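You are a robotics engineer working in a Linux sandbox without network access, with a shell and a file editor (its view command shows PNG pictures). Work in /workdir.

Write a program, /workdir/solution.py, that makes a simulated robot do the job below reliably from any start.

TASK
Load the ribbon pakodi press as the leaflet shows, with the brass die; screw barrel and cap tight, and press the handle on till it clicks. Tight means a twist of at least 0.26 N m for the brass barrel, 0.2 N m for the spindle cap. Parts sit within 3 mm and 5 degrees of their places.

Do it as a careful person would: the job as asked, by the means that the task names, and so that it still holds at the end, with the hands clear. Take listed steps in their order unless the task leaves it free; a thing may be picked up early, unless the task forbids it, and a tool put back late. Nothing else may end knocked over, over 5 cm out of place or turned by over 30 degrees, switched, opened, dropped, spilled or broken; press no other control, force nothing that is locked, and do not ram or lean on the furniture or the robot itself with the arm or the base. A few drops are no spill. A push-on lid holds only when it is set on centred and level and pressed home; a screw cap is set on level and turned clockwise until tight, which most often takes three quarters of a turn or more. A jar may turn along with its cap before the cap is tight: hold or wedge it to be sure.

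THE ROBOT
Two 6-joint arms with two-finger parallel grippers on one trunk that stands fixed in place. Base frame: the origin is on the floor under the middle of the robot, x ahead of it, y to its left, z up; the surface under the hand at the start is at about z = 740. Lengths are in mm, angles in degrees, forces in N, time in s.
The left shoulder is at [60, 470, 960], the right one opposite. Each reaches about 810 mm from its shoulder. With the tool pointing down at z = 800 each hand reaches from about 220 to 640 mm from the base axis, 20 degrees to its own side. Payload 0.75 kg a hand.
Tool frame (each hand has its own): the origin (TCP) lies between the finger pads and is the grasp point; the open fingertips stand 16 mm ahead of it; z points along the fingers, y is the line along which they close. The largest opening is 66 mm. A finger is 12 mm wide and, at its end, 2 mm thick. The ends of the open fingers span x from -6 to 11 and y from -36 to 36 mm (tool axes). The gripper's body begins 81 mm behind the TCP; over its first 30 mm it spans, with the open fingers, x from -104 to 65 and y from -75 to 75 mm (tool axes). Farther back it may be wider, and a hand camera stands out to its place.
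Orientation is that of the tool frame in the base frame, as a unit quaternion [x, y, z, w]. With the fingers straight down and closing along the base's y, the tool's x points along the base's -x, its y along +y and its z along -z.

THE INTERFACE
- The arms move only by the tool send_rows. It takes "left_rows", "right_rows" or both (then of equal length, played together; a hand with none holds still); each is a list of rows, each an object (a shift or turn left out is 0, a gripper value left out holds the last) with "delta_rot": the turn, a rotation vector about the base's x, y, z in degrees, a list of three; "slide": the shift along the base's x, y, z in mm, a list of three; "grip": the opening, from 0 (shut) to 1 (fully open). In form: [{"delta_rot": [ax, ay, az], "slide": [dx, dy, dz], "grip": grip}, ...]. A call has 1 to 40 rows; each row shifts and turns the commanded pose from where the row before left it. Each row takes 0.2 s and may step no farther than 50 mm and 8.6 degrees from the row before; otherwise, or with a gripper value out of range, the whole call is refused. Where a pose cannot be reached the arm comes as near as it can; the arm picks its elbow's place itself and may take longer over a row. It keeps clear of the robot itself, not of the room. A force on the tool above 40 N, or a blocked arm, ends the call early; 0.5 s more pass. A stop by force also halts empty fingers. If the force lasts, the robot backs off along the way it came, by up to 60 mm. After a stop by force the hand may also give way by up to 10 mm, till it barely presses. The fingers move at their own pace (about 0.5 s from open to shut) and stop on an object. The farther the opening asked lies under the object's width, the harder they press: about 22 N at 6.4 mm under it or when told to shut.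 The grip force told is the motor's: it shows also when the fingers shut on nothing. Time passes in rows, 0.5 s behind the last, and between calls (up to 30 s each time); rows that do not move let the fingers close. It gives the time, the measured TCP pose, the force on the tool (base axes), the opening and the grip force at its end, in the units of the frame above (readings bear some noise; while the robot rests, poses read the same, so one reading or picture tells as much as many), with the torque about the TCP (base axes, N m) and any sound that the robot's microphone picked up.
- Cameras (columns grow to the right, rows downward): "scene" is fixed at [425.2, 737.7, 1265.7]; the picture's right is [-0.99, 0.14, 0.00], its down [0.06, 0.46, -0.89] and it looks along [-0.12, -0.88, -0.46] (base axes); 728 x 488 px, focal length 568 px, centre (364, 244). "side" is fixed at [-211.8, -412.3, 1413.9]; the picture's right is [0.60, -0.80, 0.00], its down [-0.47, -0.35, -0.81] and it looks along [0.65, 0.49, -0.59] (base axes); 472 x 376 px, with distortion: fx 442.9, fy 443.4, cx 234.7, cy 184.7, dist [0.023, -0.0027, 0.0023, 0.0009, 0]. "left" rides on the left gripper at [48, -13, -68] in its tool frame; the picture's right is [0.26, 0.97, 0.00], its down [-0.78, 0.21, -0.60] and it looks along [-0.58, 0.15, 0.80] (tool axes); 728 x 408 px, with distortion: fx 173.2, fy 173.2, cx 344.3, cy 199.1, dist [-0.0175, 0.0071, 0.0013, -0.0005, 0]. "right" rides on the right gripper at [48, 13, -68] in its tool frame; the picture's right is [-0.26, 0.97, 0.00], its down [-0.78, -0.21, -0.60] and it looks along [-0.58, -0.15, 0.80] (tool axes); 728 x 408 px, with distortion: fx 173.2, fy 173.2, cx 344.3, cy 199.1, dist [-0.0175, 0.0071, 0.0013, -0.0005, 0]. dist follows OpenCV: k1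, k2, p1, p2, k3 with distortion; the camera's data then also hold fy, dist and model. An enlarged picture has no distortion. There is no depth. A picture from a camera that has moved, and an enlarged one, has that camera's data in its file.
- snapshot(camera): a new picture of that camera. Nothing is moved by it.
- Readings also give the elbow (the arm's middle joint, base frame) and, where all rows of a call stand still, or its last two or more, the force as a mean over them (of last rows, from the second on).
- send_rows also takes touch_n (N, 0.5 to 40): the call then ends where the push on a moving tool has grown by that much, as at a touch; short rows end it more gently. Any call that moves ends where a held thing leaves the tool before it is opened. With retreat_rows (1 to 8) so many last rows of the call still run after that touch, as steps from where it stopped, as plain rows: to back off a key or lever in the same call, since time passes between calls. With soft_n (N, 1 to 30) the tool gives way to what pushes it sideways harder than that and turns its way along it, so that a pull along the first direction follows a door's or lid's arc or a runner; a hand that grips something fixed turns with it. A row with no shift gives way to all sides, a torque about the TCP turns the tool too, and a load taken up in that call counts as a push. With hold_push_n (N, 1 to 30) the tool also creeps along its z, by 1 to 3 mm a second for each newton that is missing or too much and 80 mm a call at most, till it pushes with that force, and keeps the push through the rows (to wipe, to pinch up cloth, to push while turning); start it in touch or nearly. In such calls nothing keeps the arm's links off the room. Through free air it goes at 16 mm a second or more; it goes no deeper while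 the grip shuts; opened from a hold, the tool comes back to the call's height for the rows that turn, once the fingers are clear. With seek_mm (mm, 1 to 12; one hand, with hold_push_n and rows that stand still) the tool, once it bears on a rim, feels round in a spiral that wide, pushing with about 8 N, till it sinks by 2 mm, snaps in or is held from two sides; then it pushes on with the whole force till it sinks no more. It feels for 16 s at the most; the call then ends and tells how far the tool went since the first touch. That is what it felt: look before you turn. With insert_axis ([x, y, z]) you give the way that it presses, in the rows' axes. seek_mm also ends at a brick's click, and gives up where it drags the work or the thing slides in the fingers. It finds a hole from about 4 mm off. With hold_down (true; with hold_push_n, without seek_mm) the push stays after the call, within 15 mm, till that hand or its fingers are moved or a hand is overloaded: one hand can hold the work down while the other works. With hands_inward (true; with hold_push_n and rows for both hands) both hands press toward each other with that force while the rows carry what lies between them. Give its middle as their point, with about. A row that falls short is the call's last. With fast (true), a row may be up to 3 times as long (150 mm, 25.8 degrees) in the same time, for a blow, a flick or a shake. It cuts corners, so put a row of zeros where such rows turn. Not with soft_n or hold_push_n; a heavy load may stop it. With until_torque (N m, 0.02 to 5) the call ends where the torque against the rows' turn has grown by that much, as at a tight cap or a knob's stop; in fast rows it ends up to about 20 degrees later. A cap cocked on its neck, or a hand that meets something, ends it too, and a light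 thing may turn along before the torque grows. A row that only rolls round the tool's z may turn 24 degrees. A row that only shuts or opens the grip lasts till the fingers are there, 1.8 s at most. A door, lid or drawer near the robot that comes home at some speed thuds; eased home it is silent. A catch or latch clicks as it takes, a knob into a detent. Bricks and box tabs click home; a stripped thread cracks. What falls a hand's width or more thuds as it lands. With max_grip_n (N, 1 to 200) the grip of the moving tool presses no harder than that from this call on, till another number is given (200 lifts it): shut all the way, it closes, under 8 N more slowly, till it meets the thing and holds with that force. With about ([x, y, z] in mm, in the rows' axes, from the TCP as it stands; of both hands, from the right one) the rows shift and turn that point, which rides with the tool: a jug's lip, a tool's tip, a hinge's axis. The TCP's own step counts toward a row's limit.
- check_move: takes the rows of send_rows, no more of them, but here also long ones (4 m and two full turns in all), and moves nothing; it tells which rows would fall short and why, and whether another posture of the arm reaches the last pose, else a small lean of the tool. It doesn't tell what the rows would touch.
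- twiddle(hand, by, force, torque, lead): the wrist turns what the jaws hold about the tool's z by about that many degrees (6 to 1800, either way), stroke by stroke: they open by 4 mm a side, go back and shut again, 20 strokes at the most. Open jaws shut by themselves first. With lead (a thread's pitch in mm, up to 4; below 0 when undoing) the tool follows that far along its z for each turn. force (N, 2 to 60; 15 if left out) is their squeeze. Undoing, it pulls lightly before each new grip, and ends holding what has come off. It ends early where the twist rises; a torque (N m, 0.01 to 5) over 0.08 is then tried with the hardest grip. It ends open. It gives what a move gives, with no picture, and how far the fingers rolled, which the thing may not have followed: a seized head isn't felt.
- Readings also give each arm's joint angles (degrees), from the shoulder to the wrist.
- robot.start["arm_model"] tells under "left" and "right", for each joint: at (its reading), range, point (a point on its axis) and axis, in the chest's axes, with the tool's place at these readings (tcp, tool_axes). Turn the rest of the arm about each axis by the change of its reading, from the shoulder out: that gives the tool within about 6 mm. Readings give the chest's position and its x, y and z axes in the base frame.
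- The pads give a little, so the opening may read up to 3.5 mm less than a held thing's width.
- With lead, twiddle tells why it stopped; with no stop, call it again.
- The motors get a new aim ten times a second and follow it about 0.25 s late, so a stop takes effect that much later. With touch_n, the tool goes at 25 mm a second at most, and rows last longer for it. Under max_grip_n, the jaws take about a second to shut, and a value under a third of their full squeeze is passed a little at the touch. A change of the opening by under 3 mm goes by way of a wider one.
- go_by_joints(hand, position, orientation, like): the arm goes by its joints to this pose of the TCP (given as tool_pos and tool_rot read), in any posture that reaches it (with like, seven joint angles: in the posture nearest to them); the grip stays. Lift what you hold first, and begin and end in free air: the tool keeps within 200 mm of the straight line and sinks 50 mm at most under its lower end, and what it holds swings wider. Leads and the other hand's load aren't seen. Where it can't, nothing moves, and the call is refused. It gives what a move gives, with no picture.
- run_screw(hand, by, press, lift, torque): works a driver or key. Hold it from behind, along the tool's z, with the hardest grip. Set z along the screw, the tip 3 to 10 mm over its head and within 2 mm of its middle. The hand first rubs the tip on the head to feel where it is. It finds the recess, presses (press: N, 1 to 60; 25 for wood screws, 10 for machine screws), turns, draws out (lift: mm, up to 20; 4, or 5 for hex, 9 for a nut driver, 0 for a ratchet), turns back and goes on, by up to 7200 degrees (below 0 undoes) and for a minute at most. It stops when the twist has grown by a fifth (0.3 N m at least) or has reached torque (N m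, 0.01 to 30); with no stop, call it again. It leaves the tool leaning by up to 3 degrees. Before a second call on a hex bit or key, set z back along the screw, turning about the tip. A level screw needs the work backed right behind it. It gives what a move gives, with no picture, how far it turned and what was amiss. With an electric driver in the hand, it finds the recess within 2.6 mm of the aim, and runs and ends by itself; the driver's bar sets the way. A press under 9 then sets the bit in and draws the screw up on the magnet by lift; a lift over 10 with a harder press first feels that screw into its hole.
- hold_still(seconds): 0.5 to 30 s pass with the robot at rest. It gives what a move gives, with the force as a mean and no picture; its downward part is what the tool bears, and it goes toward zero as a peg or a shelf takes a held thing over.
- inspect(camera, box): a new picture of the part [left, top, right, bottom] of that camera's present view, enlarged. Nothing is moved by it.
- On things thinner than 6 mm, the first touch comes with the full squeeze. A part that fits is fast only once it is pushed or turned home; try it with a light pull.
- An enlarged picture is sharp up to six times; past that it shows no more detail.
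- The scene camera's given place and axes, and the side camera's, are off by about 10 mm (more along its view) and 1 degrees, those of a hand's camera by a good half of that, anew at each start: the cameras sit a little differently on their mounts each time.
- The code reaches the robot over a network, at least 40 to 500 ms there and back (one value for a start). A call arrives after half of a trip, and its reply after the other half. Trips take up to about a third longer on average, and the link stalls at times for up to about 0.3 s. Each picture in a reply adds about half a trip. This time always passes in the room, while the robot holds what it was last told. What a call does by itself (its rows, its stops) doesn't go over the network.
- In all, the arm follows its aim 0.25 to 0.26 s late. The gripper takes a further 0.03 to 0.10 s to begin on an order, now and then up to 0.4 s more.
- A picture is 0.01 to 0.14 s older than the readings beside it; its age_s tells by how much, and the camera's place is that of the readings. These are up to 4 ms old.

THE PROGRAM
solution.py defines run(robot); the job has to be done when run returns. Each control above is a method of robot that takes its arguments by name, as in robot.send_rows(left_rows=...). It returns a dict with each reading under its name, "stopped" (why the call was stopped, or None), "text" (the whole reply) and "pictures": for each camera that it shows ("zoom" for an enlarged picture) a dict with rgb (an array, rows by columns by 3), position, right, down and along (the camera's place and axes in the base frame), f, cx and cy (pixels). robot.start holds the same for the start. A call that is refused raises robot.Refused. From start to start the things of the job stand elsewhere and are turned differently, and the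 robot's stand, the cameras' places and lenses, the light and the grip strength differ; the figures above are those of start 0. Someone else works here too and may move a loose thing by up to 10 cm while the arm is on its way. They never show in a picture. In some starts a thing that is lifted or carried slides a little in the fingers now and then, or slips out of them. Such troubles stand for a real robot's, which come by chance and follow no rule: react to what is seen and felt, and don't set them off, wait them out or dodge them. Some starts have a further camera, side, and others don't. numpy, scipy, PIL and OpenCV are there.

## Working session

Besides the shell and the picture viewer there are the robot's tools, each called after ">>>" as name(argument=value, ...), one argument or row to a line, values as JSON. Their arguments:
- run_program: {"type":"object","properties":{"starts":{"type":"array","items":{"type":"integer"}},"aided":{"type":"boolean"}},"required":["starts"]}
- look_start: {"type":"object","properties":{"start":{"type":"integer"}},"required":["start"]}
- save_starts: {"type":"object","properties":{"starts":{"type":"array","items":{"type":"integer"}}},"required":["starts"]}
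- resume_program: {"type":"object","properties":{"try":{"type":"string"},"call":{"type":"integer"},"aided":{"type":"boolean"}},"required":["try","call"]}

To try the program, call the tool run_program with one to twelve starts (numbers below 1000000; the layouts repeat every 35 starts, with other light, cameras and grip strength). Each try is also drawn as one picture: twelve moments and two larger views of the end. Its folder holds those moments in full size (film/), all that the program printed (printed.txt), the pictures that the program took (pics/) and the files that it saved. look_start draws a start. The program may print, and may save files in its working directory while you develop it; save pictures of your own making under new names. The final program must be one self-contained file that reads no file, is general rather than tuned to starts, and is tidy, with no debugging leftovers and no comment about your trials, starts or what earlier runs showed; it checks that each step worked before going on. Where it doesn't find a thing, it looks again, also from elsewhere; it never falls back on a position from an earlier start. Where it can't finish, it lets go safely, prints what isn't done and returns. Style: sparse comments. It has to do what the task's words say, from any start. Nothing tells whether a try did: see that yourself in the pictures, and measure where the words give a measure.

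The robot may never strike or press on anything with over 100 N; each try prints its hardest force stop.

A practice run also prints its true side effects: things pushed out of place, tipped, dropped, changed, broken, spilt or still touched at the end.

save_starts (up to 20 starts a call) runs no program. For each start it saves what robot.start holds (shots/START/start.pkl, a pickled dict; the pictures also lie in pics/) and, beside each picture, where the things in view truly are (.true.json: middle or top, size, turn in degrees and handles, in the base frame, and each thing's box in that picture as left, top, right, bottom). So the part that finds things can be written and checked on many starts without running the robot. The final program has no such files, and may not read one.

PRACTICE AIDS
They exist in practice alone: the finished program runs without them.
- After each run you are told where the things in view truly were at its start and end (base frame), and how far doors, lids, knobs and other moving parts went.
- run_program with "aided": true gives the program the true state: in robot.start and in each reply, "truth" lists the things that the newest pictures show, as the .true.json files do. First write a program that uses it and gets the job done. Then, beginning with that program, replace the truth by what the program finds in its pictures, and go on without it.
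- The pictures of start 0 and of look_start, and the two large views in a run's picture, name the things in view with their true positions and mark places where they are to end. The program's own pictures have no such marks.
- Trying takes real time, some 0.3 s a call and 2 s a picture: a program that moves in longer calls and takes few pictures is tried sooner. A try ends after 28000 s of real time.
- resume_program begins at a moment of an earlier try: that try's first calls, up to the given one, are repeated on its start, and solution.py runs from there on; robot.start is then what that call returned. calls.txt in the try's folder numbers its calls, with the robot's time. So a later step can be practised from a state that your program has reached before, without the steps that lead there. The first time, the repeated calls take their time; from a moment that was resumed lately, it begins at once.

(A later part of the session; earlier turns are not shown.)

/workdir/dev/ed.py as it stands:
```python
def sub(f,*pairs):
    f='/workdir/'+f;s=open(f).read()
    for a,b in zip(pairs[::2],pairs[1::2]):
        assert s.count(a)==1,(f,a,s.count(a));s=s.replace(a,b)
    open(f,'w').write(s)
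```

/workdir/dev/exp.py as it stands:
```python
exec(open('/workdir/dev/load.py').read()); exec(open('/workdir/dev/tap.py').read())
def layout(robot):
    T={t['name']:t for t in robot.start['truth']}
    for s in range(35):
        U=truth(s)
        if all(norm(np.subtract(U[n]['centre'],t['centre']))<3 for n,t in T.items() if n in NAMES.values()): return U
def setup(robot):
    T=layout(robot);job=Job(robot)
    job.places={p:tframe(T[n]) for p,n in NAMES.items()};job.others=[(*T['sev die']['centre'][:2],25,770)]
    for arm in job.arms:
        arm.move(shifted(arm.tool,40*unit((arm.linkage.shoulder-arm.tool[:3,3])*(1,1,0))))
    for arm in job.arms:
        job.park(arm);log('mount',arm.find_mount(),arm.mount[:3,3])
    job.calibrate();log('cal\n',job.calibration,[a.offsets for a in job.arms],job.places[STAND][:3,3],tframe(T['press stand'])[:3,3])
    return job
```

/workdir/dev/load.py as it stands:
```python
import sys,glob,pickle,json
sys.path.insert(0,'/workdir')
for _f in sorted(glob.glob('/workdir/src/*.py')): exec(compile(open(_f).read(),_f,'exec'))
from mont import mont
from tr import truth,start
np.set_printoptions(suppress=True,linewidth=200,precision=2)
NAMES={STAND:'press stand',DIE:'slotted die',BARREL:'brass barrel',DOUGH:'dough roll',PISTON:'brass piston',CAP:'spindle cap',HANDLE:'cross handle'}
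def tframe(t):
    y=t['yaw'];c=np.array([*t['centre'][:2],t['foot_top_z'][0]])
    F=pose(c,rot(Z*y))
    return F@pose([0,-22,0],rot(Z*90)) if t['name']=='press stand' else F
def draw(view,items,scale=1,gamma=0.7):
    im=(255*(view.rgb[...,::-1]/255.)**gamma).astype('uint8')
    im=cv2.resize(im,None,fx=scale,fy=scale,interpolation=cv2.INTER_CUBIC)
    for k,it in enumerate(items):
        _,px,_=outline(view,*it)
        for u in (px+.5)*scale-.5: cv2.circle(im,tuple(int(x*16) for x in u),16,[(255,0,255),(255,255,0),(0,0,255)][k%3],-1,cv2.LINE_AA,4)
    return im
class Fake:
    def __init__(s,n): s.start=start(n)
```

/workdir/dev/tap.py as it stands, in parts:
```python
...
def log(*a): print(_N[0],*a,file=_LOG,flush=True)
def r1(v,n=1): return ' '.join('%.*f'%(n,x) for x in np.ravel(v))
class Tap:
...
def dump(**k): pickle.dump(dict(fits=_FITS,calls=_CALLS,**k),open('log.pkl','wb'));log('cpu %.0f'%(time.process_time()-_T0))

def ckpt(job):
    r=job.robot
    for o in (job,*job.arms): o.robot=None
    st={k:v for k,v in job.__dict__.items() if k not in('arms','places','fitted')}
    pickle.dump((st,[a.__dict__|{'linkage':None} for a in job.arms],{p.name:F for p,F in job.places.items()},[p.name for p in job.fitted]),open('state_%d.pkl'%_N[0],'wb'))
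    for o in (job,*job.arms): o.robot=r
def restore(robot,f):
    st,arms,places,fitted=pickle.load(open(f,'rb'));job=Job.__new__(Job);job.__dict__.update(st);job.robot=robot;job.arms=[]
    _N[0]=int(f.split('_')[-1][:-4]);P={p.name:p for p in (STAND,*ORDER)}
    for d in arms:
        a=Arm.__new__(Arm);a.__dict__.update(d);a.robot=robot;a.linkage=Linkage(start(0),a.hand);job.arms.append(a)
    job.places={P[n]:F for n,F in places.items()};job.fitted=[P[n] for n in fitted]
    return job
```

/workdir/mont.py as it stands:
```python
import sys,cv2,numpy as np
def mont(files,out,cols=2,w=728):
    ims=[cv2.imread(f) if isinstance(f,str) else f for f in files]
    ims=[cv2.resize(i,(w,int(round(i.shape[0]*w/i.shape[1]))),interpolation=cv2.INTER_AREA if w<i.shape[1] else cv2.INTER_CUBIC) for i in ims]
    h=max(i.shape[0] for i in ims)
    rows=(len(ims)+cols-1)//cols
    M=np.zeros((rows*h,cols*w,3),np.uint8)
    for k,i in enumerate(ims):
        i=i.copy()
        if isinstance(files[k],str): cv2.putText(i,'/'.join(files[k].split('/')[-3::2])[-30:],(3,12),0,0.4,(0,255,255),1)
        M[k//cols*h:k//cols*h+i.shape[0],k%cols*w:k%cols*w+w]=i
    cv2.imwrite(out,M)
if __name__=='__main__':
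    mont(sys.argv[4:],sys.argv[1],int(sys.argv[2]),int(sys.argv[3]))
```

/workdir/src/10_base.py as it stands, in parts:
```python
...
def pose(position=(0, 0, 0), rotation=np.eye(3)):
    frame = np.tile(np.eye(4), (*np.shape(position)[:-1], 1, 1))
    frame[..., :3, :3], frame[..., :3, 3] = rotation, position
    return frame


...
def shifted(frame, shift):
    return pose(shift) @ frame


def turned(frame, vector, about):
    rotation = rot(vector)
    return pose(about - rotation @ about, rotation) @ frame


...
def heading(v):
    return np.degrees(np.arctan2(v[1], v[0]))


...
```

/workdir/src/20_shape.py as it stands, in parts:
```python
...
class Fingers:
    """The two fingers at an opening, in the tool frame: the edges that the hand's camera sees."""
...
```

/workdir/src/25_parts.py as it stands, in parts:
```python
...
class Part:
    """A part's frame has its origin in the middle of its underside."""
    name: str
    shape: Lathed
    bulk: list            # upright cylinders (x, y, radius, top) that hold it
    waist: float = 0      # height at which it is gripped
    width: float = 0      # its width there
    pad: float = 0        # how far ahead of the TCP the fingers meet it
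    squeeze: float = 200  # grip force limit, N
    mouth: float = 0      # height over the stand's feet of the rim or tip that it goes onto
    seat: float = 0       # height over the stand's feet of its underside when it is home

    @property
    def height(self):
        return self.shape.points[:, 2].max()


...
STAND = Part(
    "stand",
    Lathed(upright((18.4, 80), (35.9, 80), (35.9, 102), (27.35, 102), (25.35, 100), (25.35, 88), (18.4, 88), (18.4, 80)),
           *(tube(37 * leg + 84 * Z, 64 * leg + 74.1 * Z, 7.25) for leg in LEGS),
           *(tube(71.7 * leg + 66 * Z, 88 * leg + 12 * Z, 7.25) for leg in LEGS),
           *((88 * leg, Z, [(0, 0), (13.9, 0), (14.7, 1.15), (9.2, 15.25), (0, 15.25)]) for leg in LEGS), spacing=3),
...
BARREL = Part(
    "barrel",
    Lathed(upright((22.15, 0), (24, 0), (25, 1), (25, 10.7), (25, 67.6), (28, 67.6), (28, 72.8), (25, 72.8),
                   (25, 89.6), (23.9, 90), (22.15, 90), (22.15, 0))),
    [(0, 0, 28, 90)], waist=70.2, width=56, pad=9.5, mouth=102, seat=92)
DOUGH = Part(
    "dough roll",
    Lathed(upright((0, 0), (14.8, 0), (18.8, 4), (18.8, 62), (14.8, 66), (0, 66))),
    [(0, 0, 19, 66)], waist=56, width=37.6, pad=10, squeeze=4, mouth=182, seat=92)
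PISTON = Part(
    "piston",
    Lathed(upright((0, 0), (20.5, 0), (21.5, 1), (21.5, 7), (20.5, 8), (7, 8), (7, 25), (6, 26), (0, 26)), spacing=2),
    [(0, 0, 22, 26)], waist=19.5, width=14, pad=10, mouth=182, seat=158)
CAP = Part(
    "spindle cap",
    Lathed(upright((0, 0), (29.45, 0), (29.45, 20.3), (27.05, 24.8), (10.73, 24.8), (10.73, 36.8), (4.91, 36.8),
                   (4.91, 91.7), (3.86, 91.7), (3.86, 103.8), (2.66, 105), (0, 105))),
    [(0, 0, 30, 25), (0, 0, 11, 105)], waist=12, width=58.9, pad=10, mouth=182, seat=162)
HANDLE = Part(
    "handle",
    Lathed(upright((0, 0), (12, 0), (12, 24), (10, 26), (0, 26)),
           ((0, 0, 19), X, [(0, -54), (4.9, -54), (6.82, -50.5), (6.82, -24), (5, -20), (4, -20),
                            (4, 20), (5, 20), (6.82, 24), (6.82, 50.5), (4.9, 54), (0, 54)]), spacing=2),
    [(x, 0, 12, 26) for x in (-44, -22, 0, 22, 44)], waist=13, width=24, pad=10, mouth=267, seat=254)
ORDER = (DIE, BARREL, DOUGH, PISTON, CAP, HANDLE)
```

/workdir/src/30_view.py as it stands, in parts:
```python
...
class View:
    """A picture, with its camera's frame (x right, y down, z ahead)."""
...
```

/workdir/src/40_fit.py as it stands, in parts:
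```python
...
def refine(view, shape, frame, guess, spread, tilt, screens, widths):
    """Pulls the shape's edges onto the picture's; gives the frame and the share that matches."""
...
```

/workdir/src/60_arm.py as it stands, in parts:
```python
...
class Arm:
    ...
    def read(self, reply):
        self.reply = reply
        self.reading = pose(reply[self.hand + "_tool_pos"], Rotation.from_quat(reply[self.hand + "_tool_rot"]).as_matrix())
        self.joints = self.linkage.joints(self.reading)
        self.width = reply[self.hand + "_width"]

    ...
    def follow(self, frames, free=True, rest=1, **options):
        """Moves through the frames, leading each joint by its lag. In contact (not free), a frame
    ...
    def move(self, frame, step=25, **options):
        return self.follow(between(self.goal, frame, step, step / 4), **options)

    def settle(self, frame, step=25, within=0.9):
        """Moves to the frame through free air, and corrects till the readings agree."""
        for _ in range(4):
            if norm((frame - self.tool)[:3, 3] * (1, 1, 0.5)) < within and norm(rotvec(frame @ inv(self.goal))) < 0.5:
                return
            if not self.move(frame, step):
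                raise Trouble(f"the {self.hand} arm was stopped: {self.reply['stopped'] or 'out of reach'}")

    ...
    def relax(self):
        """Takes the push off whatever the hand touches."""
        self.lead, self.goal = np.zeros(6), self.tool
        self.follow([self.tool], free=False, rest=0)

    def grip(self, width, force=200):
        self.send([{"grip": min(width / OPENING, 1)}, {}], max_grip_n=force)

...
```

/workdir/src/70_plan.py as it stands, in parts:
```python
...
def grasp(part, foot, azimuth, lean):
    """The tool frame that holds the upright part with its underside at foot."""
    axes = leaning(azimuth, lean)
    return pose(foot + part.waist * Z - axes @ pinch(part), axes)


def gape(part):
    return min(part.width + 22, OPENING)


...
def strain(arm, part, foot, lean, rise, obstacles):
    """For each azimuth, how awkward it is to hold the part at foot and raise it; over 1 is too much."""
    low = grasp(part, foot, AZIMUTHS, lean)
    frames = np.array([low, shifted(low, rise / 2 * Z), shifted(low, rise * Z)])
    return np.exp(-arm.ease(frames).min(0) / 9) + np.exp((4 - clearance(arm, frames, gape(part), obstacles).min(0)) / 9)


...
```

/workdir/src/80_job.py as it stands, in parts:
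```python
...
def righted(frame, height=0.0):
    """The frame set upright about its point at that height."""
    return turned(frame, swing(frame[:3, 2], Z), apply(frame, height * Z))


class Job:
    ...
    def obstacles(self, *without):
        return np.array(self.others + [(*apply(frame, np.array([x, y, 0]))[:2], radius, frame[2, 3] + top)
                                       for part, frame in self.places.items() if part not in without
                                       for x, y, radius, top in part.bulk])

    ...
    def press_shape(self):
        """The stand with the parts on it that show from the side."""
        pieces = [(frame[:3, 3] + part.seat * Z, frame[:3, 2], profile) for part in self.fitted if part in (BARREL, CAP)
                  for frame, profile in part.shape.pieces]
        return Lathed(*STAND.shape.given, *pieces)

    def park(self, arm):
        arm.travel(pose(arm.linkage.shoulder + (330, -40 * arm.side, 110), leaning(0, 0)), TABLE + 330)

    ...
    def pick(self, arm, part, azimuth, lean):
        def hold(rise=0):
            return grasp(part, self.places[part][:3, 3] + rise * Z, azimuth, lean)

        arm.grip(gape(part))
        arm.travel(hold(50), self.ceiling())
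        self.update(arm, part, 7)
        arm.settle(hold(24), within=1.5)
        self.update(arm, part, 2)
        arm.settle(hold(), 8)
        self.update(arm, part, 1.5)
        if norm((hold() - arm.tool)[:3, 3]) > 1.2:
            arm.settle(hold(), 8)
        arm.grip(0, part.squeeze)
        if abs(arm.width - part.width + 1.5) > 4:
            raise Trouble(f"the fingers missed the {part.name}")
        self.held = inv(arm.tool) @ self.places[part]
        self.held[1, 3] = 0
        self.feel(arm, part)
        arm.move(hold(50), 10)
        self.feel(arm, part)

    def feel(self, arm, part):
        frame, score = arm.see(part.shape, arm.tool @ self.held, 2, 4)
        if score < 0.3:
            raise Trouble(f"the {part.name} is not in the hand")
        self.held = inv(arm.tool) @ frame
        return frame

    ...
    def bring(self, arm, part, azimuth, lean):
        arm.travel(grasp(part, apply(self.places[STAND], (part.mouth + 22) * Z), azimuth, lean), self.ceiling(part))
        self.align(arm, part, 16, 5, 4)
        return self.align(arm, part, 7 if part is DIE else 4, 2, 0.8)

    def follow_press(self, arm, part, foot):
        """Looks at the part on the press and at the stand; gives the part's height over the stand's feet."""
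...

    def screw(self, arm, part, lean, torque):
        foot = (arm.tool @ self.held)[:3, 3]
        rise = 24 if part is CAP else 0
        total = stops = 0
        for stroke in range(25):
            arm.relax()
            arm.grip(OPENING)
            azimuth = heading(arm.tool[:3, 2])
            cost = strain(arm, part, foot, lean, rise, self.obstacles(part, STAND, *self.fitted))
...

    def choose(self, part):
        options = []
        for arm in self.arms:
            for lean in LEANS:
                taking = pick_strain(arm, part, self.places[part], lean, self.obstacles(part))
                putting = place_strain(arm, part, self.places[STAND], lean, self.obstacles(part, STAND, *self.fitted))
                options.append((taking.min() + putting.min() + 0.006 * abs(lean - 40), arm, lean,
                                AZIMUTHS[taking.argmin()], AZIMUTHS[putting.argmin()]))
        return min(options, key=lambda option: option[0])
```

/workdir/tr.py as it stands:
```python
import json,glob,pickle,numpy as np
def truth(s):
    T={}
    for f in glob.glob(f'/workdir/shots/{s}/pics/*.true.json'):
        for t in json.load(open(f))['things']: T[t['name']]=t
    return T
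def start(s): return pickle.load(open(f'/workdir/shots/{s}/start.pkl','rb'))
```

```bash
cd /workdir/runs/011_start0/ov && python3 /workdir/mont.py /tmp/m.png 3 560 322.jpg 324.jpg 326.jpg 343.jpg 348.jpg 366.jpg; ls ../ ../film | head -40
```

```text
../:
calls.txt
film
film.png
log.pkl
log.txt
ov
pics
printed.txt
solution.py
state_312.pkl
state_350.pkl
state_41.pkl
state_69.pkl

../film:
00_0s.png
01_28s.png
02_51s.png
03_73s.png
04_101s.png
05_126s.png
06_159s.png
07_202s.png
08_250s.png
09_297s.png
10_369s.png
11_463s.png
```

View /tmp/m.png

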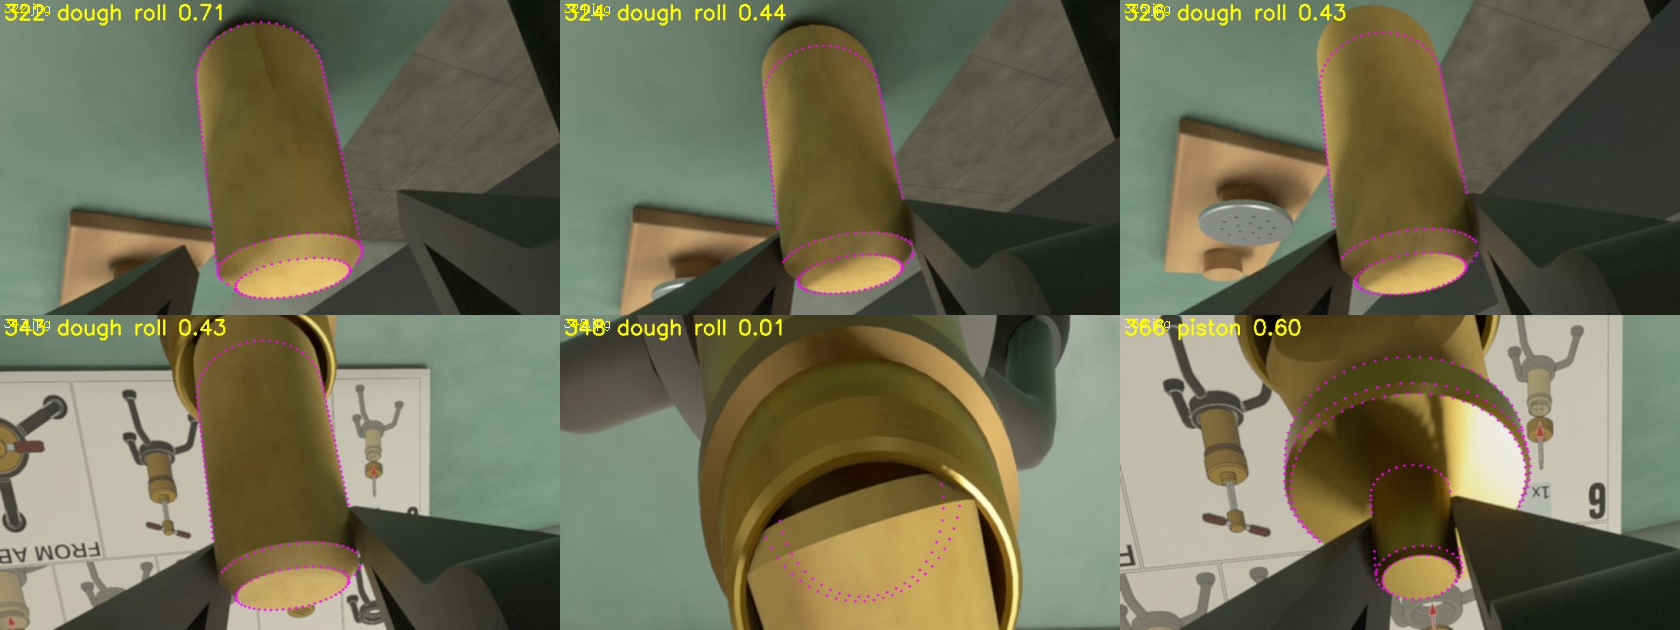

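```bash
cd /workdir && ls runs/011_start0/pics | sed -n '1,4p;200,204p'; cat > dev/pic.py <<'E'
def getview(run,n,cam=None):
    f=glob.glob(f'/workdir/runs/{run}/pics/{n:03d}_*.png')
    f=[x for x in f if 'zoom' in x] or f
    j=json.load(open(f[0][:-4]+'.json'));j['rgb']=cv2.imread(f[0])[...,::-1]
    return j
def fits(run): return {f['n']:f for f in pickle.load(open(f'/workdir/runs/{run}/log.pkl','rb'))['fits']}
E
cat runs/011_start0/pics/$(ls runs/011_start0/pics | grep zoom.json | tail -1); tail -5 runs/011_start0/calls.txt | cut -c1-200
```

```text
000_left.json
000_left.png
000_right.json
000_right.png
329_left.png
331_left.json
331_left.png
334_left.json
334_left.png
{"position": [407.4, -39.4, 1008.8], "right": [0.1486, 0.9817, 0.1192], "down": [0.4431, -0.1738, 0.8794], "along": [0.8841, -0.0778, -0.4608], "f": 709.5, "cx": 410.4, "cy": 424.2, "age_s": 0.015}367 459.0 s inspect
368 461.2 s send_rows
369 462.2 s send_rows
370 463.2 s send_rows
371 463.3 s inspect
```

```bash
cd /workdir && ls runs/011_start0/pics | grep zoom.png | tr '\n' ' '; cat > /tmp/a.py <<'E'
exec(open('/workdir/dev/load.py').read());exec(open('/workdir/dev/pic.py').read())
R='011_start0';Fs=fits(R)
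for n in (324,326,329,343):
    f=Fs[n];v=View(getview(R,n),f['cam'])
    tool=f['screens'][-1][2];scr=[(Fingers(f['screens'][-1][1]),tool)]
    g=Fs[322]['F'];held=inv(Fs[322]['screens'][-1][2])@g;held[1,3]=0
    g=tool@held;g=g@pose((0,0,0),rot(Z*(heading((inv(g)@tool)[:3,1])-90)))
    res=[]
    for sy in (.86,.89,.92,.95,1):
      for sx in (1,1.05,1.1):
        for sz in (1,1.03,1.06,1.1):
            S=pose(33*Z)@np.diag([sx,sy,sz,1])@pose(-33*Z)
            F,sc=refine(v,DOUGH.shape,g@S,g@S,2,4,scr,(8,4,2.5,2,1.6))
            res.append((sc,sx,sy,sz,*(inv(tool)@F@inv(S)-inv(tool)@g)[:3,3]))
    print(n,np.array(sorted(res)[::-1][:5]))
E
python3 /tmp/a.py
```

```text
006_zoom.png 008_zoom.png 010_zoom.png 014_zoom.png 016_zoom.png 018_zoom.png 023_zoom.png 026_zoom.png 029_zoom.png 032_zoom.png 039_zoom.png 042_zoom.png 044_zoom.png 048_zoom.png 056_zoom.png 058_zoom.png 063_zoom.png 065_zoom.png 067_zoom.png 071_zoom.png 072_zoom.png 073_zoom.png 074_zoom.png 077_zoom.png 078_zoom.png 082_zoom.png 089_zoom.png 091_zoom.png 097_zoom.png 101_zoom.png 104_zoom.png 108_zoom.png 109_zoom.png 110_zoom.png 111_zoom.png 116_zoom.png 117_zoom.png 121_zoom.png 122_zoom.png 124_zoom.png 129_zoom.png 130_zoom.png 140_zoom.png 141_zoom.png 150_zoom.png 151_zoom.png 158_zoom.png 159_zoom.png 168_zoom.png 169_zoom.png 177_zoom.png 178_zoom.png 184_zoom.png 185_zoom.png 192_zoom.png 193_zoom.png 202_zoom.png 203_zoom.png 212_zoom.png 213_zoom.png 222_zoom.png 223_zoom.png 231_zoom.png 232_zoom.png 243_zoom.png 244_zoom.png 252_zoom.png 253_zoom.png 260_zoom.png 261_zoom.png 269_zoom.png 270_zoom.png 276_zoom.png 277_zoom.png 318_zoom.png 319_zoom.png 346_zoom.png 347_zoom.png 355_zoom.png 358_zoom.png 361_zoom.png 363_zoom.png 365_zoom.png 368_zoom.png 369_zoom.png 371_zoom.png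 372_zoom.png 373_zoom.png 375_zoom.png 380_zoom.png 381_zoom.png 383_zoom.png 384_zoom.png 388_zoom.png 395_zoom.png 397_zoom.png 399_zoom.png 401_zoom.png 403_zoom.png 407_zoom.png 408_zoom.png 412_zoom.png Traceback (most recent call last):
  File "/tmp/a.py", line 4, in <module>
    f=Fs[n];v=View(getview(R,n),f['cam'])
                   ~~~~~~~^^^^^
  File "<string>", line 4, in getview
IndexError: list index out of range
```

```bash
cd /workdir && cat > dev/pic.py <<'E'
import functools
@functools.cache
def _lg(run): return pickle.load(open(f'/workdir/runs/{run}/log.pkl','rb'))
def getview(run,n):
    ns=[c[0] for c in _lg(run)['calls'] if c[1]=='inspect']
    f=sorted(glob.glob(f'/workdir/runs/{run}/pics/*_zoom.png'),key=lambda x:int(x.split('/')[-1].split('_')[0]))[-len(ns):][ns.index(n)]
    j=json.load(open(f[:-4]+'.json'));j['rgb']=cv2.imread(f)[...,::-1]
    return j
def fits(run): return {f['n']:f for f in _lg(run)['fits']}
E
python3 /tmp/a.py
```

```text
324 [[ 0.67  1.05  0.92  1.   -0.85 -0.24  1.64]
 [ 0.67  1.1   0.95  1.03 -1.86 -0.72  5.04]
 [ 0.64  1.    0.92  1.03 -0.73 -0.4   2.67]
 [ 0.64  1.05  0.95  1.06 -1.74 -0.87  6.1 ]
 [ 0.62  1.05  0.95  1.03 -1.42 -0.7   4.35]]
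326 [[ 0.64  1.1   0.95  1.06 -2.5  -1.14  7.58]
 [ 0.64  1.05  0.92  1.03 -1.49 -0.65  4.14]
 [ 0.63  1.1   0.92  1.   -1.58 -0.52  2.98]
 [ 0.63  1.05  0.89  1.   -0.93 -0.17  1.48]
 [ 0.62  1.1   0.92  1.03 -1.94 -0.66  4.92]]
329 [[ 0.68  1.05  0.89  1.   -0.5  -0.14  1.42]
 [ 0.67  1.1   0.95  1.06 -2.09 -1.1   7.61]
 [ 0.67  1.1   0.92  1.03 -1.47 -0.64  4.81]
 [ 0.66  1.    0.92  1.06 -0.82 -0.68  5.05]
 [ 0.66  1.05  0.92  1.03 -1.12 -0.62  4.22]]
343 [[ 0.7   1.05  0.92  1.03 -1.06 -0.55  4.07]
 [ 0.69  1.    0.89  1.   -0.14 -0.08  0.74]
 [ 0.69  1.1   0.92  1.03 -1.32 -0.56  4.58]
 [ 0.69  1.05  0.89  1.   -0.43 -0.08  1.27]
 [ 0.68  1.    0.92  1.06 -0.7  -0.6   4.82]]
```

```bash
cd /workdir && cat dev/ed.py dev/plan_test.py && python3 - <<'E'
import re
exec(open('dev/ed.py').read())
s=open('src/80_job.py').read()
a=s.index('    def screw(');b=s.index('    def choose(')
new='''    def stroke(self, arm, foot, sweep, step, press, limit):
        """Turns the held part clockwise till the twist passes the limit; gives the twist at each step."""
        start, twists = shifted(arm.tool, -press * Z), []
        ends = np.linspace(0, sweep, int(np.ceil(sweep / step)) + 1)
        for a, b in zip(ends, ends[1:]):
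            frames = [turned(start, -angle * Z, foot) for angle in np.linspace(a, b, int((b - a) / 6) + 2)]
            went = arm.follow(frames[1:] if a else frames, free=False, rest=0)
            twists.append(arm.reply[arm.hand + "_moment"][2])
            if twists[-1] > limit or not went:
                break
        return twists

    def screw(self, arm, part, lean):
        """Turns the part stroke by stroke till, at its seat, it has twice withstood the twist asked."""
        foot = (arm.tool @ self.held)[:3, 3]
        rise = 24 if part is CAP else 0
        idle, tight = [0.1] * 3, 0
        for _ in range(32):
            arm.relax()
            arm.grip(OPENING)
            azimuth = heading(arm.tool[:3, 2])
            cost = strain(arm, part, foot, lean, rise, self.obstacles(part, STAND, *self.fitted))
            arc = AZIMUTHS[cost < max(0.3, 1.5 * cost.min())]
            first = min(arc.max(), AZIMUTHS[cost.argmin()] + (10 if tight else 45))
            arm.follow([grasp(part, foot + rise * Z, a, lean) for a in np.r_[azimuth, np.linspace(azimuth, first, 13)]])
            proud = self.follow_press(arm, part, foot) - part.seat
            if tight == 2:
                break
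            foot = righted(self.places[part], part.waist)[:3, 3]
            arm.settle(grasp(part, foot, first, lean), 12, 1.5)
            arm.grip(0)
            self.held = inv(arm.tool) @ pose(foot)
            needed = np.median(idle) + part.twist
            if tight:
                twists = self.stroke(arm, foot, 20, 4, 5, needed + 0.2)
            else:
                twists = self.stroke(arm, foot, min(first - arc.min(), 90), 10 if proud < 1.5 or part is CAP else 45, 4, needed + 0.1)
            if max(twists) > needed + 0.1:
                tight += 1
            elif not tight:
                idle += twists
            foot[:2] = (arm.tool @ self.held)[:2, 3]
        arm.move(shifted(arm.tool, 30 * Z - 40 * arm.tool[:3, 2]))

'''
open('src/80_job.py','w').write(s[:a]+new+s[b:])
sub('src/80_job.py','arm.grip(0, part.squeeze)','arm.grip(*((part.width - 4, 4) if part is DOUGH else (0,)))',
'''        self.held = inv(arm.tool) @ self.places[part]
        self.held[1, 3] = 0
''','''        self.held = inv(arm.tool) @ pose(self.places[part][:3, 3], self.places[part][:3, :3] if part is HANDLE else rot(azimuth * Z))
        self.held[1, 3] = 0
''',
'''        frame, score = arm.see(part.shape, arm.tool @ self.held, 2, 4)
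''','''        squash = np.diag([1, arm.width / part.width if part is DOUGH else 1, 1, 1])
        frame, score = arm.see(part.shape, arm.tool @ self.held @ squash, 2, 4)
        frame = frame @ inv(squash)
''')
sub('src/25_parts.py','    squeeze: float = 200  # grip force limit, N\n','','squeeze=4, ','',
'''when it is home
''','''when it is home
    twist: float = 0      # N m that count as tight
''','mouth=102, seat=92)','mouth=102, seat=92, twist=0.26)','seat=162)','seat=162, twist=0.2)')
E
cat >> dev/tap.py <<'E'
_stroke=Job.stroke
def _stroke2(s,arm,foot,*a):
    t=_stroke(s,arm,foot,*a);log('STROKE',r1(a,2),'|',r1(t,2),'| before',[(t["centre"][2],t["yaw"]) for t in map(getattr(Tap,'truth',{}).get,("spindle cap","brass barrel","press stand")) if t]);return t
Job.stroke=_stroke2
E
cat > solution.py <<'E'
exec(open('/workdir/dev/exp.py').read())
def run(robot):
    robot=Tap(robot)
    try:
        job=restore(robot,'/workdir/runs/011_start0/state_312.pkl' if robot.start['clock']>370 else '/workdir/runs/011_start17/state_265.pkl')
        for part in ORDER[len(job.fitted):]:
            ckpt(job);cost,arm,lean,a1,a2=job.choose(part);log('CHOOSE',part.name,cost,arm.hand,lean,a1,a2)
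            job.pick(arm,part,a1,lean);goal=job.bring(arm,part,a2,lean)
            if part in (BARREL,CAP):
                arm.move(shifted(goal,-(20 if part is BARREL else 30)*Z),3,free=False)
                job.feel(arm,part)
                job.screw(arm,part,lean)
            elif part is HANDLE:
                for d in range(6,60,6):
                    arm.move(shifted(goal,-d*Z),3,free=False)
                    if d%12==0: job.feel(arm,part)
                    if 'click' in arm.reply['text']: break
                arm.relax();arm.grip(gape(part))
                arm.move(shifted(arm.tool,-40*arm.tool[:3,2]))
            else:
                if part is DOUGH: arm.move(shifted(goal,-48*Z),5,free=False)
                if part is PISTON: arm.move(shifted(goal,-20*Z),3,free=False)
                arm.grip(part.width+9)
                arm.move(shifted(arm.tool,70*Z))
                arm.see(part.shape,shifted(job.places[STAND],part.seat*Z),2,3,[(job.press_shape(),job.places[STAND])])
            job.places[part]=shifted(job.places[STAND],part.seat*Z);job.fitted.append(part)
            job.park(arm)
    except Trouble as e: print('trouble',e)
    finally: dump()
E
```

```text
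def sub(f,*pairs):
    f='/workdir/'+f;s=open(f).read()
    for a,b in zip(pairs[::2],pairs[1::2]):
        assert s.count(a)==1,(f,a,s.count(a));s=s.replace(a,b)
    open(f,'w').write(s)
from load import *
for s in range(35):
    T=truth(s);P={p:tframe(T[n]) for p,n in NAMES.items()};arms=[Arm(Fake(s),h) for h in HANDS]
    extra=[(*T['sev die']['centre'][:2],25,770)]
    if 'leaflet' in T:
        L=tframe(T['leaflet']);ax=L[:3,1]*np.sign(L[0,1])
        for u in range(-210,211,30):
            for d,top in((-66,100),(0,270)): extra.append((*(L[:3,3]+u*L[:3,0]+d*ax)[:2],30,740+top))
    out=[]
    for part in ORDER:
        ob=lambda skip:np.array(extra+[(*apply(F,np.array([x,y,0]))[:2],r,F[2,3]+t) for p,F in P.items() if p not in skip for x,y,r,t in p.bulk])
        opts=[]
        for a in arms:
            for lean in LEANS:
                c1=pick_strain(a,part,P[part],lean,ob([part]));c2=place_strain(a,part,P[STAND],lean,ob([STAND,*ORDER[:ORDER.index(part)+1]]))
                opts.append((c1.min()+c2.min()+abs(lean-40)*.006,a.hand[0],lean,AZIMUTHS[c1.argmin()],c1.min(),c2.min()))
        o=min(opts);out.append('%s%2d %4d %4.2f %4.2f'%(o[1:4]+tuple(min(x,9.99) for x in o[4:]))+('!' if max(o[4:])>.9 else ' '))
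        P[part]=shifted(P[STAND],part.seat*Z)
    print('%2d'%s,'|'.join(out))
```

>>> resume_program(
  try="011_start0",
  call=312,
  aided=true,
)

```text
start 0: the program ran to its end; ended at 865 s after 411 calls; force stops 0; side effects: none; picture: runs/012_start0/film.png
truly, at the start (base frame, mm): press stand middle [456.0, -56.0, 791.0], turned 86.0 degrees; slotted die middle [317.0, 261.0, 768.0], turned -101.0 degrees; dough roll middle [265.0, 46.0, 773.0], turned 101.0 degrees; brass piston middle [302.0, -153.0, 753.0], turned -23.0 degrees; brass barrel middle [499.0, 125.0, 785.0], turned 45.0 degrees; spindle cap middle [500.0, -205.0, 792.0], turned 3.0 degrees; cross handle middle [380.0, -299.0, 753.0], turned 170.0 degrees; sev die middle [300.0, 177.0, 768.0], turned -101.0 degrees; die rest middle [309.0, 219.0, 753.0], turned -101.0 degrees; steel saucer middle [470.0, 260.0, 746.0], turned -90.0 degrees
truly, at the end (base frame, mm): press stand middle [459.0, -39.0, 791.0], turned 71.0 degrees; slotted die middle [480.0, -45.0, 830.0], turned -71.0 degrees; dough roll middle [480.0, -47.0, 865.0], turned -21.0 degrees; brass piston middle [480.0, -46.0, 911.0], turned -140.0 degrees; brass barrel middle [480.0, -47.0, 877.0], turned 76.0 degrees; spindle cap middle [480.0, -47.0, 962.0], turned -78.0 degrees; cross handle middle [480.0, -47.0, 1013.0], turned -129.0 degrees; steel saucer middle [470.0, 260.0, 746.0], turned -90.0 degrees; die rest middle [309.0, 219.0, 753.0], turned -101.0 degrees; sev die middle [300.0, 177.0, 768.0], turned -101.0 degrees; empty tin middle [610.0, 660.0, 763.0], turned -90.0 degrees
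```

```bash
cd /workdir/runs/012_start0 && grep -E "STROKE|TEXT|CHOOSE|fit (dough|piston)" log.txt | cut -c1-190 | head -70; n=$(grep "CHOOSE spindle" log.txt | cut -d' ' -f1); awk -v n=$n '$1>=n+8 && $1<n+42' log.txt | cut -c1-170
```

```text
312 CHOOSE dough roll 0.0860946278187431 right 40.0 125.0 5.0
316 fit dough roll 0.62 at 261.8 47.2 738.7 d -3.2 1.2 -1.3 tilt -0.5 -0.2 yaw 101.0
319 fit dough roll 0.63 at 262.1 47.2 738.4 d 0.5 -0.5 -0.3 tilt -0.5 -0.1 yaw 101.0
322 fit dough roll 0.72 at 261.7 47.3 738.5 d -0.3 -0.4 0.1 tilt -0.5 -0.0 yaw 101.0
324 fit dough roll 0.67 at 262.9 48.3 738.1 d 0.1 -0.2 -0.3 tilt -0.5 -0.2 yaw 126.4
325 TEXT stopped in row 2 (right hand): the held thing left the tool; the commanded pose is now the measured one | stopped in row 2 (right hand): the held thing left the tool; the commanded 
326 fit dough roll 0.36 at 261.2 45.7 738.4 d -1.1 -2.1 0.0 tilt -1.0 0.1 yaw 125.9
329 fit dough roll 0.71 at 478.7 -46.2 941.3 d 1.6 -2.1 -0.1 tilt -0.8 0.5 yaw 6.2
331 fit dough roll 0.70 at 478.7 -46.2 941.3 d 0.0 -0.0 -0.1 tilt -0.8 0.6 yaw 7.2
337 fit dough roll 0.72 at 477.2 -43.2 929.0 d -0.1 0.1 0.1 tilt 0.0 -0.2 yaw 8.6
340 fit dough roll 0.73 at 476.4 -45.0 924.6 d 0.0 0.0 -0.0 tilt 0.3 -0.2 yaw 9.0
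346 CHOOSE piston 0.1054575170152809 right 40.0 120.0 5.0
350 fit piston 0.63 at 300.5 -151.2 739.6 d -1.5 1.8 -0.4 tilt -0.4 -0.0 yaw -23.0
354 fit piston 0.61 at 300.7 -151.0 739.4 d 0.2 -0.0 -0.2 tilt -0.4 0.0 yaw -23.0
359 fit piston 0.62 at 300.7 -151.0 739.4 d -0.0 -0.1 0.1 tilt -0.3 -0.1 yaw -23.0
364 fit piston 0.62 at 301.1 -150.7 740.0 d 0.2 0.1 0.6 tilt -0.3 -0.0 yaw 119.9
366 fit piston 0.64 at 299.7 -150.8 787.6 d -0.0 0.0 0.0 tilt -0.5 0.0 yaw 119.8
369 fit piston 0.64 at 476.7 -46.5 941.7 d -0.1 -0.0 -0.1 tilt -0.0 0.1 yaw 4.8
371 fit piston 0.63 at 476.7 -46.5 941.7 d -0.0 -0.0 -0.0 tilt -0.0 0.1 yaw 4.8
375 fit piston 0.65 at 476.9 -45.5 924.8 d -0.1 -0.0 0.0 tilt -0.2 0.2 yaw 4.8
380 fit piston 0.66 at 476.9 -44.7 897.4 d -0.1 1.0 0.4 tilt -0.1 0.1 yaw 163.2
381 CHOOSE spindle cap 0.19604007533839712 right 40.0 85.0 5.0
426 STROKE 75.00 10.00 4.00 0.40 | 0.00 0.11 0.12 0.10 0.15 0.15 0.15 0.13 | before [(968.0, -148.0), (877.0, 78.0), (791.0, 73.0)]
442 STROKE 75.00 10.00 4.00 0.41 | 0.04 0.09 0.15 0.12 0.13 0.19 0.17 0.15 | before [(968.0, 140.0), (877.0, 78.0), (791.0, 73.0)]
458 STROKE 75.00 10.00 4.00 0.42 | 0.12 0.12 0.11 0.09 0.14 0.13 0.15 0.16 | before [(967.0, 67.0), (877.0, 78.0), (791.0, 73.0)]
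474 STROKE 75.00 10.00 4.00 0.42 | 0.03 0.09 0.12 0.11 0.12 0.15 0.18 0.16 | before [(967.0, -6.0), (877.0, 78.0), (791.0, 73.0)]
490 STROKE 75.00 10.00 4.00 0.42 | 0.06 0.09 0.12 0.15 0.14 0.14 0.14 0.15 | before [(966.0, -79.0), (877.0, 78.0), (791.0, 73.0)]
506 STROKE 75.00 10.00 4.00 0.42 | 0.04 0.12 0.09 0.10 0.13 0.12 0.18 0.16 | before [(966.0, -150.0), (877.0, 78.0), (791.0, 73.0)]
522 STROKE 75.00 10.00 4.00 0.42 | 0.06 0.11 0.08 0.13 0.14 0.14 0.12 0.17 | before [(966.0, 138.0), (877.0, 78.0), (791.0, 73.0)]
538 STROKE 75.00 10.00 4.00 0.42 | 0.03 0.07 0.11 0.08 0.08 0.11 0.12 0.16 | before [(965.0, 64.0), (877.0, 76.0), (791.0, 71.0)]
554 STROKE 75.00 10.00 4.00 0.42 | 0.04 0.10 0.13 0.09 0.14 0.14 0.15 0.16 | before [(965.0, -11.0), (877.0, 76.0), (791.0, 71.0)]
570 STROKE 75.00 10.00 4.00 0.42 | 0.08 0.06 0.12 0.12 0.18 0.14 0.15 0.18 | before [(964.0, -82.0), (877.0, 76.0), (791.0, 71.0)]
586 STROKE 75.00 10.00 4.00 0.42 | 0.04 0.09 0.11 0.12 0.13 0.11 0.14 0.15 | before [(964.0, -149.0), (877.0, 76.0), (791.0, 71.0)]
602 STROKE 75.00 10.00 4.00 0.42 | 0.01 0.12 0.13 0.12 0.11 0.16 0.13 0.12 | before [(964.0, 137.0), (877.0, 76.0), (791.0, 71.0)]
618 STROKE 75.00 10.00 4.00 0.42 | 0.03 0.09 0.09 0.09 0.10 0.09 0.16 0.15 | before [(963.0, 63.0), (877.0, 76.0), (791.0, 71.0)]
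634 STROKE 75.00 10.00 4.00 0.42 | 0.07 0.08 0.15 0.14 0.12 0.12 0.16 0.16 | before [(963.0, -11.0), (877.0, 76.0), (791.0, 71.0)]
649 STROKE 75.00 10.00 4.00 0.42 | 0.08 0.10 0.11 0.15 0.17 0.30 0.44 | before [(962.0, -72.0), (877.0, 76.0), (791.0, 71.0)]
661 STROKE 20.00 4.00 5.00 0.52 | 0.44 0.29 0.46 0.58 | before [(962.0, -79.0), (877.0, 75.0), (791.0, 71.0)]
668 CHOOSE handle 0.34111413613713193 right 35.0 -20.0 40.0
711 TEXT None | heard: snap
389 r t490 n4 p 498.2 -204.4 763.7 az 84.7 err -0.0 0.4 1.0 / -0.1 -0.1 -0.3 F -5 -1 2 M 0.00 -0.08 -0.12 w 65.7 0.0 
390 fit spindle cap 0.46 at 498.7 -201.1 741.0 d 0.1 -0.0 0.2 tilt -0.2 0.2 yaw 3.0
391 r t491 n2 p 498.6 -204.0 763.5 az 84.7 err 0.4 0.4 -0.2 / -0.1 -0.1 -0.3 F -4 -2 3 M 0.00 -0.18 -0.17 w 58.1 21.9 {'max_grip_n': 200}
392 fit spindle cap 0.43 at 499.0 -200.7 740.8 d 0.1 0.4 -0.2 tilt -0.3 0.2 yaw 85.0
393 r t493 n6 p 495.6 -206.0 808.0 az 84.9 err -2.8 -1.2 -4.9 / -0.2 0.4 -0.1 F 4 2 -7 M -0.04 -0.11 -0.14 w 58.1 22.0 
394 fit spindle cap 0.47 at 495.9 -202.7 785.2 d 0.0 0.0 0.0 tilt -0.3 0.7 yaw 85.2
395 r t500 n31 p 473.9 -44.9 985.3 az 4.9 err 0.6 1.1 5.5 / 0.4 -0.2 -0.1 F -0 -1 1 M 0.01 0.07 -0.05 w 58.1 21.6 
396 r t501 n2 p 474.3 -45.8 964.6 az 4.6 err 1.0 0.3 -0.2 / 0.3 -0.2 -0.4 F 0 1 0 M -0.13 0.13 -0.11 w 58.1 21.5 
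397 fit spindle cap 0.37 at 477.6 -45.4 941.7 d -0.2 0.1 -0.2 tilt 0.6 0.3 yaw 4.9
398 fit Lathed 0.53 at 477.5 -45.2 739.4 d 0.5 0.6 0.5 tilt 0.0 -0.1 yaw 163.1
399 fit spindle cap 0.37 at 477.7 -45.4 941.6 d 0.1 0.0 -0.1 tilt 0.7 0.4 yaw 4.9
400 fit Lathed 0.51 at 477.5 -45.1 739.6 d 0.3 0.1 0.2 tilt 0.0 -0.1 yaw 163.1
401 r t504 n3 p 474.4 -44.0 949.2 az 4.9 err 0.7 1.3 0.6 / 0.2 0.4 0.3 F -0 -0 1 M -0.09 0.12 -0.12 w 58.1 21.9 
402 r t505 n2 p 472.8 -46.8 942.7 az 4.5 err -0.9 -1.5 -5.9 / -0.1 0.2 -0.1 F 7 9 -3 M -0.05 0.11 -0.15 w 58.1 21.9 
403 r t506 n2 p 474.0 -44.9 949.6 az 4.9 err 0.3 0.3 1.0 / -0.1 0.0 0.3 F -1 -1 -5 M 0.07 -0.07 0.13 w 58.1 21.7 
404 fit spindle cap 0.38 at 477.7 -44.8 926.5 d 0.1 0.1 -0.1 tilt -0.0 0.0 yaw 5.2
405 fit Lathed 0.49 at 477.4 -45.2 738.4 d 0.1 -0.1 -1.1 tilt 0.0 -0.1 yaw 163.3
406 r t507 n2 p 473.3 -45.8 947.5 az 4.9 err -0.2 -0.2 -0.0 / -0.1 0.2 -0.0 F 5 8 -3 M -0.09 0.07 -0.12 w 58.1 22.1 
407 fit spindle cap 0.37 at 477.0 -45.7 924.5 d 0.1 -0.0 0.1 tilt -0.1 -0.0 yaw 5.1
408 fit Lathed 0.53 at 477.2 -45.6 738.4 d -0.0 -0.2 -0.1 tilt -0.0 0.0 yaw 163.3
409 r t511 n12 p 475.5 -45.5 937.7 az 5.0 err 1.9 0.1 20.3 / 0.4 -2.0 0.1 F -7 -6 15 M -0.25 0.09 -0.17 w 57.7 21.1 
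410 fit spindle cap 0.39 at 477.8 -45.5 915.3 d -2.3 -0.3 0.5 tilt -0.0 0.1 yaw 5.2
411 r t512 n1 p 475.0 -45.5 937.9 az 4.9 err -0.5 -0.0 0.2 / 0.0 0.0 -0.1 F 1 1 -2 M 0.20 0.17 0.11 w 57.7 21.1 
412 r t513 n2 p 475.2 -45.7 938.7 az 5.1 err -0.3 -0.2 1.0 / -0.3 -0.3 0.1 F -0 0 -1 M -0.06 -0.01 0.01 w 65.9 0.1 {'max_grip_n': 200}
413 r t517 n15 p 477.5 -48.1 964.5 az 50.0 err 2.1 0.2 3.3 / 0.4 -0.8 -0.0 F -1 0 -0 M 0.02 -0.15 0.01 w 65.9 0.0 
414 fit spindle cap 0.48 at 477.5 -45.8 915.4 d -0.3 -0.3 0.1 tilt -0.1 0.0 yaw 0.0
415 fit Lathed 0.65 at 478.6 -46.4 738.6 d 1.2 -0.6 0.3 tilt -0.1 -0.2 yaw 162.3
416 r t519 n4 p 475.0 -47.9 943.0 az 49.9 err -0.0 0.7 5.6 / 0.3 -0.6 -0.1 F 1 1 3 M -0.14 0.09 0.02 w 65.9 0.0 
417 r t520 n2 p 474.2 -48.1 936.8 az 49.8 err -0.9 0.5 -0.6 / 0.3 -0.3 -0.2 F -2 -1 2 M 0.01 -0.10 0.00 w 65.9 0.1 
418 r t521 n2 p 474.9 -48.4 936.8 az 50.1 err 0.7 -0.3 0.0 / 0.4 -0.3 0.1 F -0 -1 6 M -0.30 0.17 -0.04 w 57.7 22.2 {'max_grip_n': 200}
419 r t522 n3 p 474.4 -48.1 936.8 az 41.1 err -0.1 -0.2 4.0 / 0.3 -0.4 0.4 F -5 -5 4 M -0.01 -0.09 0.00 w 57.7 21.9 
420 r t523 n2 p 474.1 -47.5 936.2 az 32.0 err -0.1 -0.1 3.4 / 0.5 -0.7 0.7 F -4 -6 4 M 0.07 -0.03 0.11 w 57.7 22.1 
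421 r t524 n2 p 473.8 -47.1 936.4 az 22.9 err -0.2 -0.2 3.6 / 0.3 -0.7 0.9 F -5 -6 4 M 0.09 0.00 0.12 w 57.7 22.1 
422 r t525 n2 p 473.7 -46.3 936.3 az 14.2 err -0.2 -0.1 3.5 / 0.2 -0.5 1.6 F -5 -6 3 M -0.05 -0.12 0.10 w 57.7 21.9 
```

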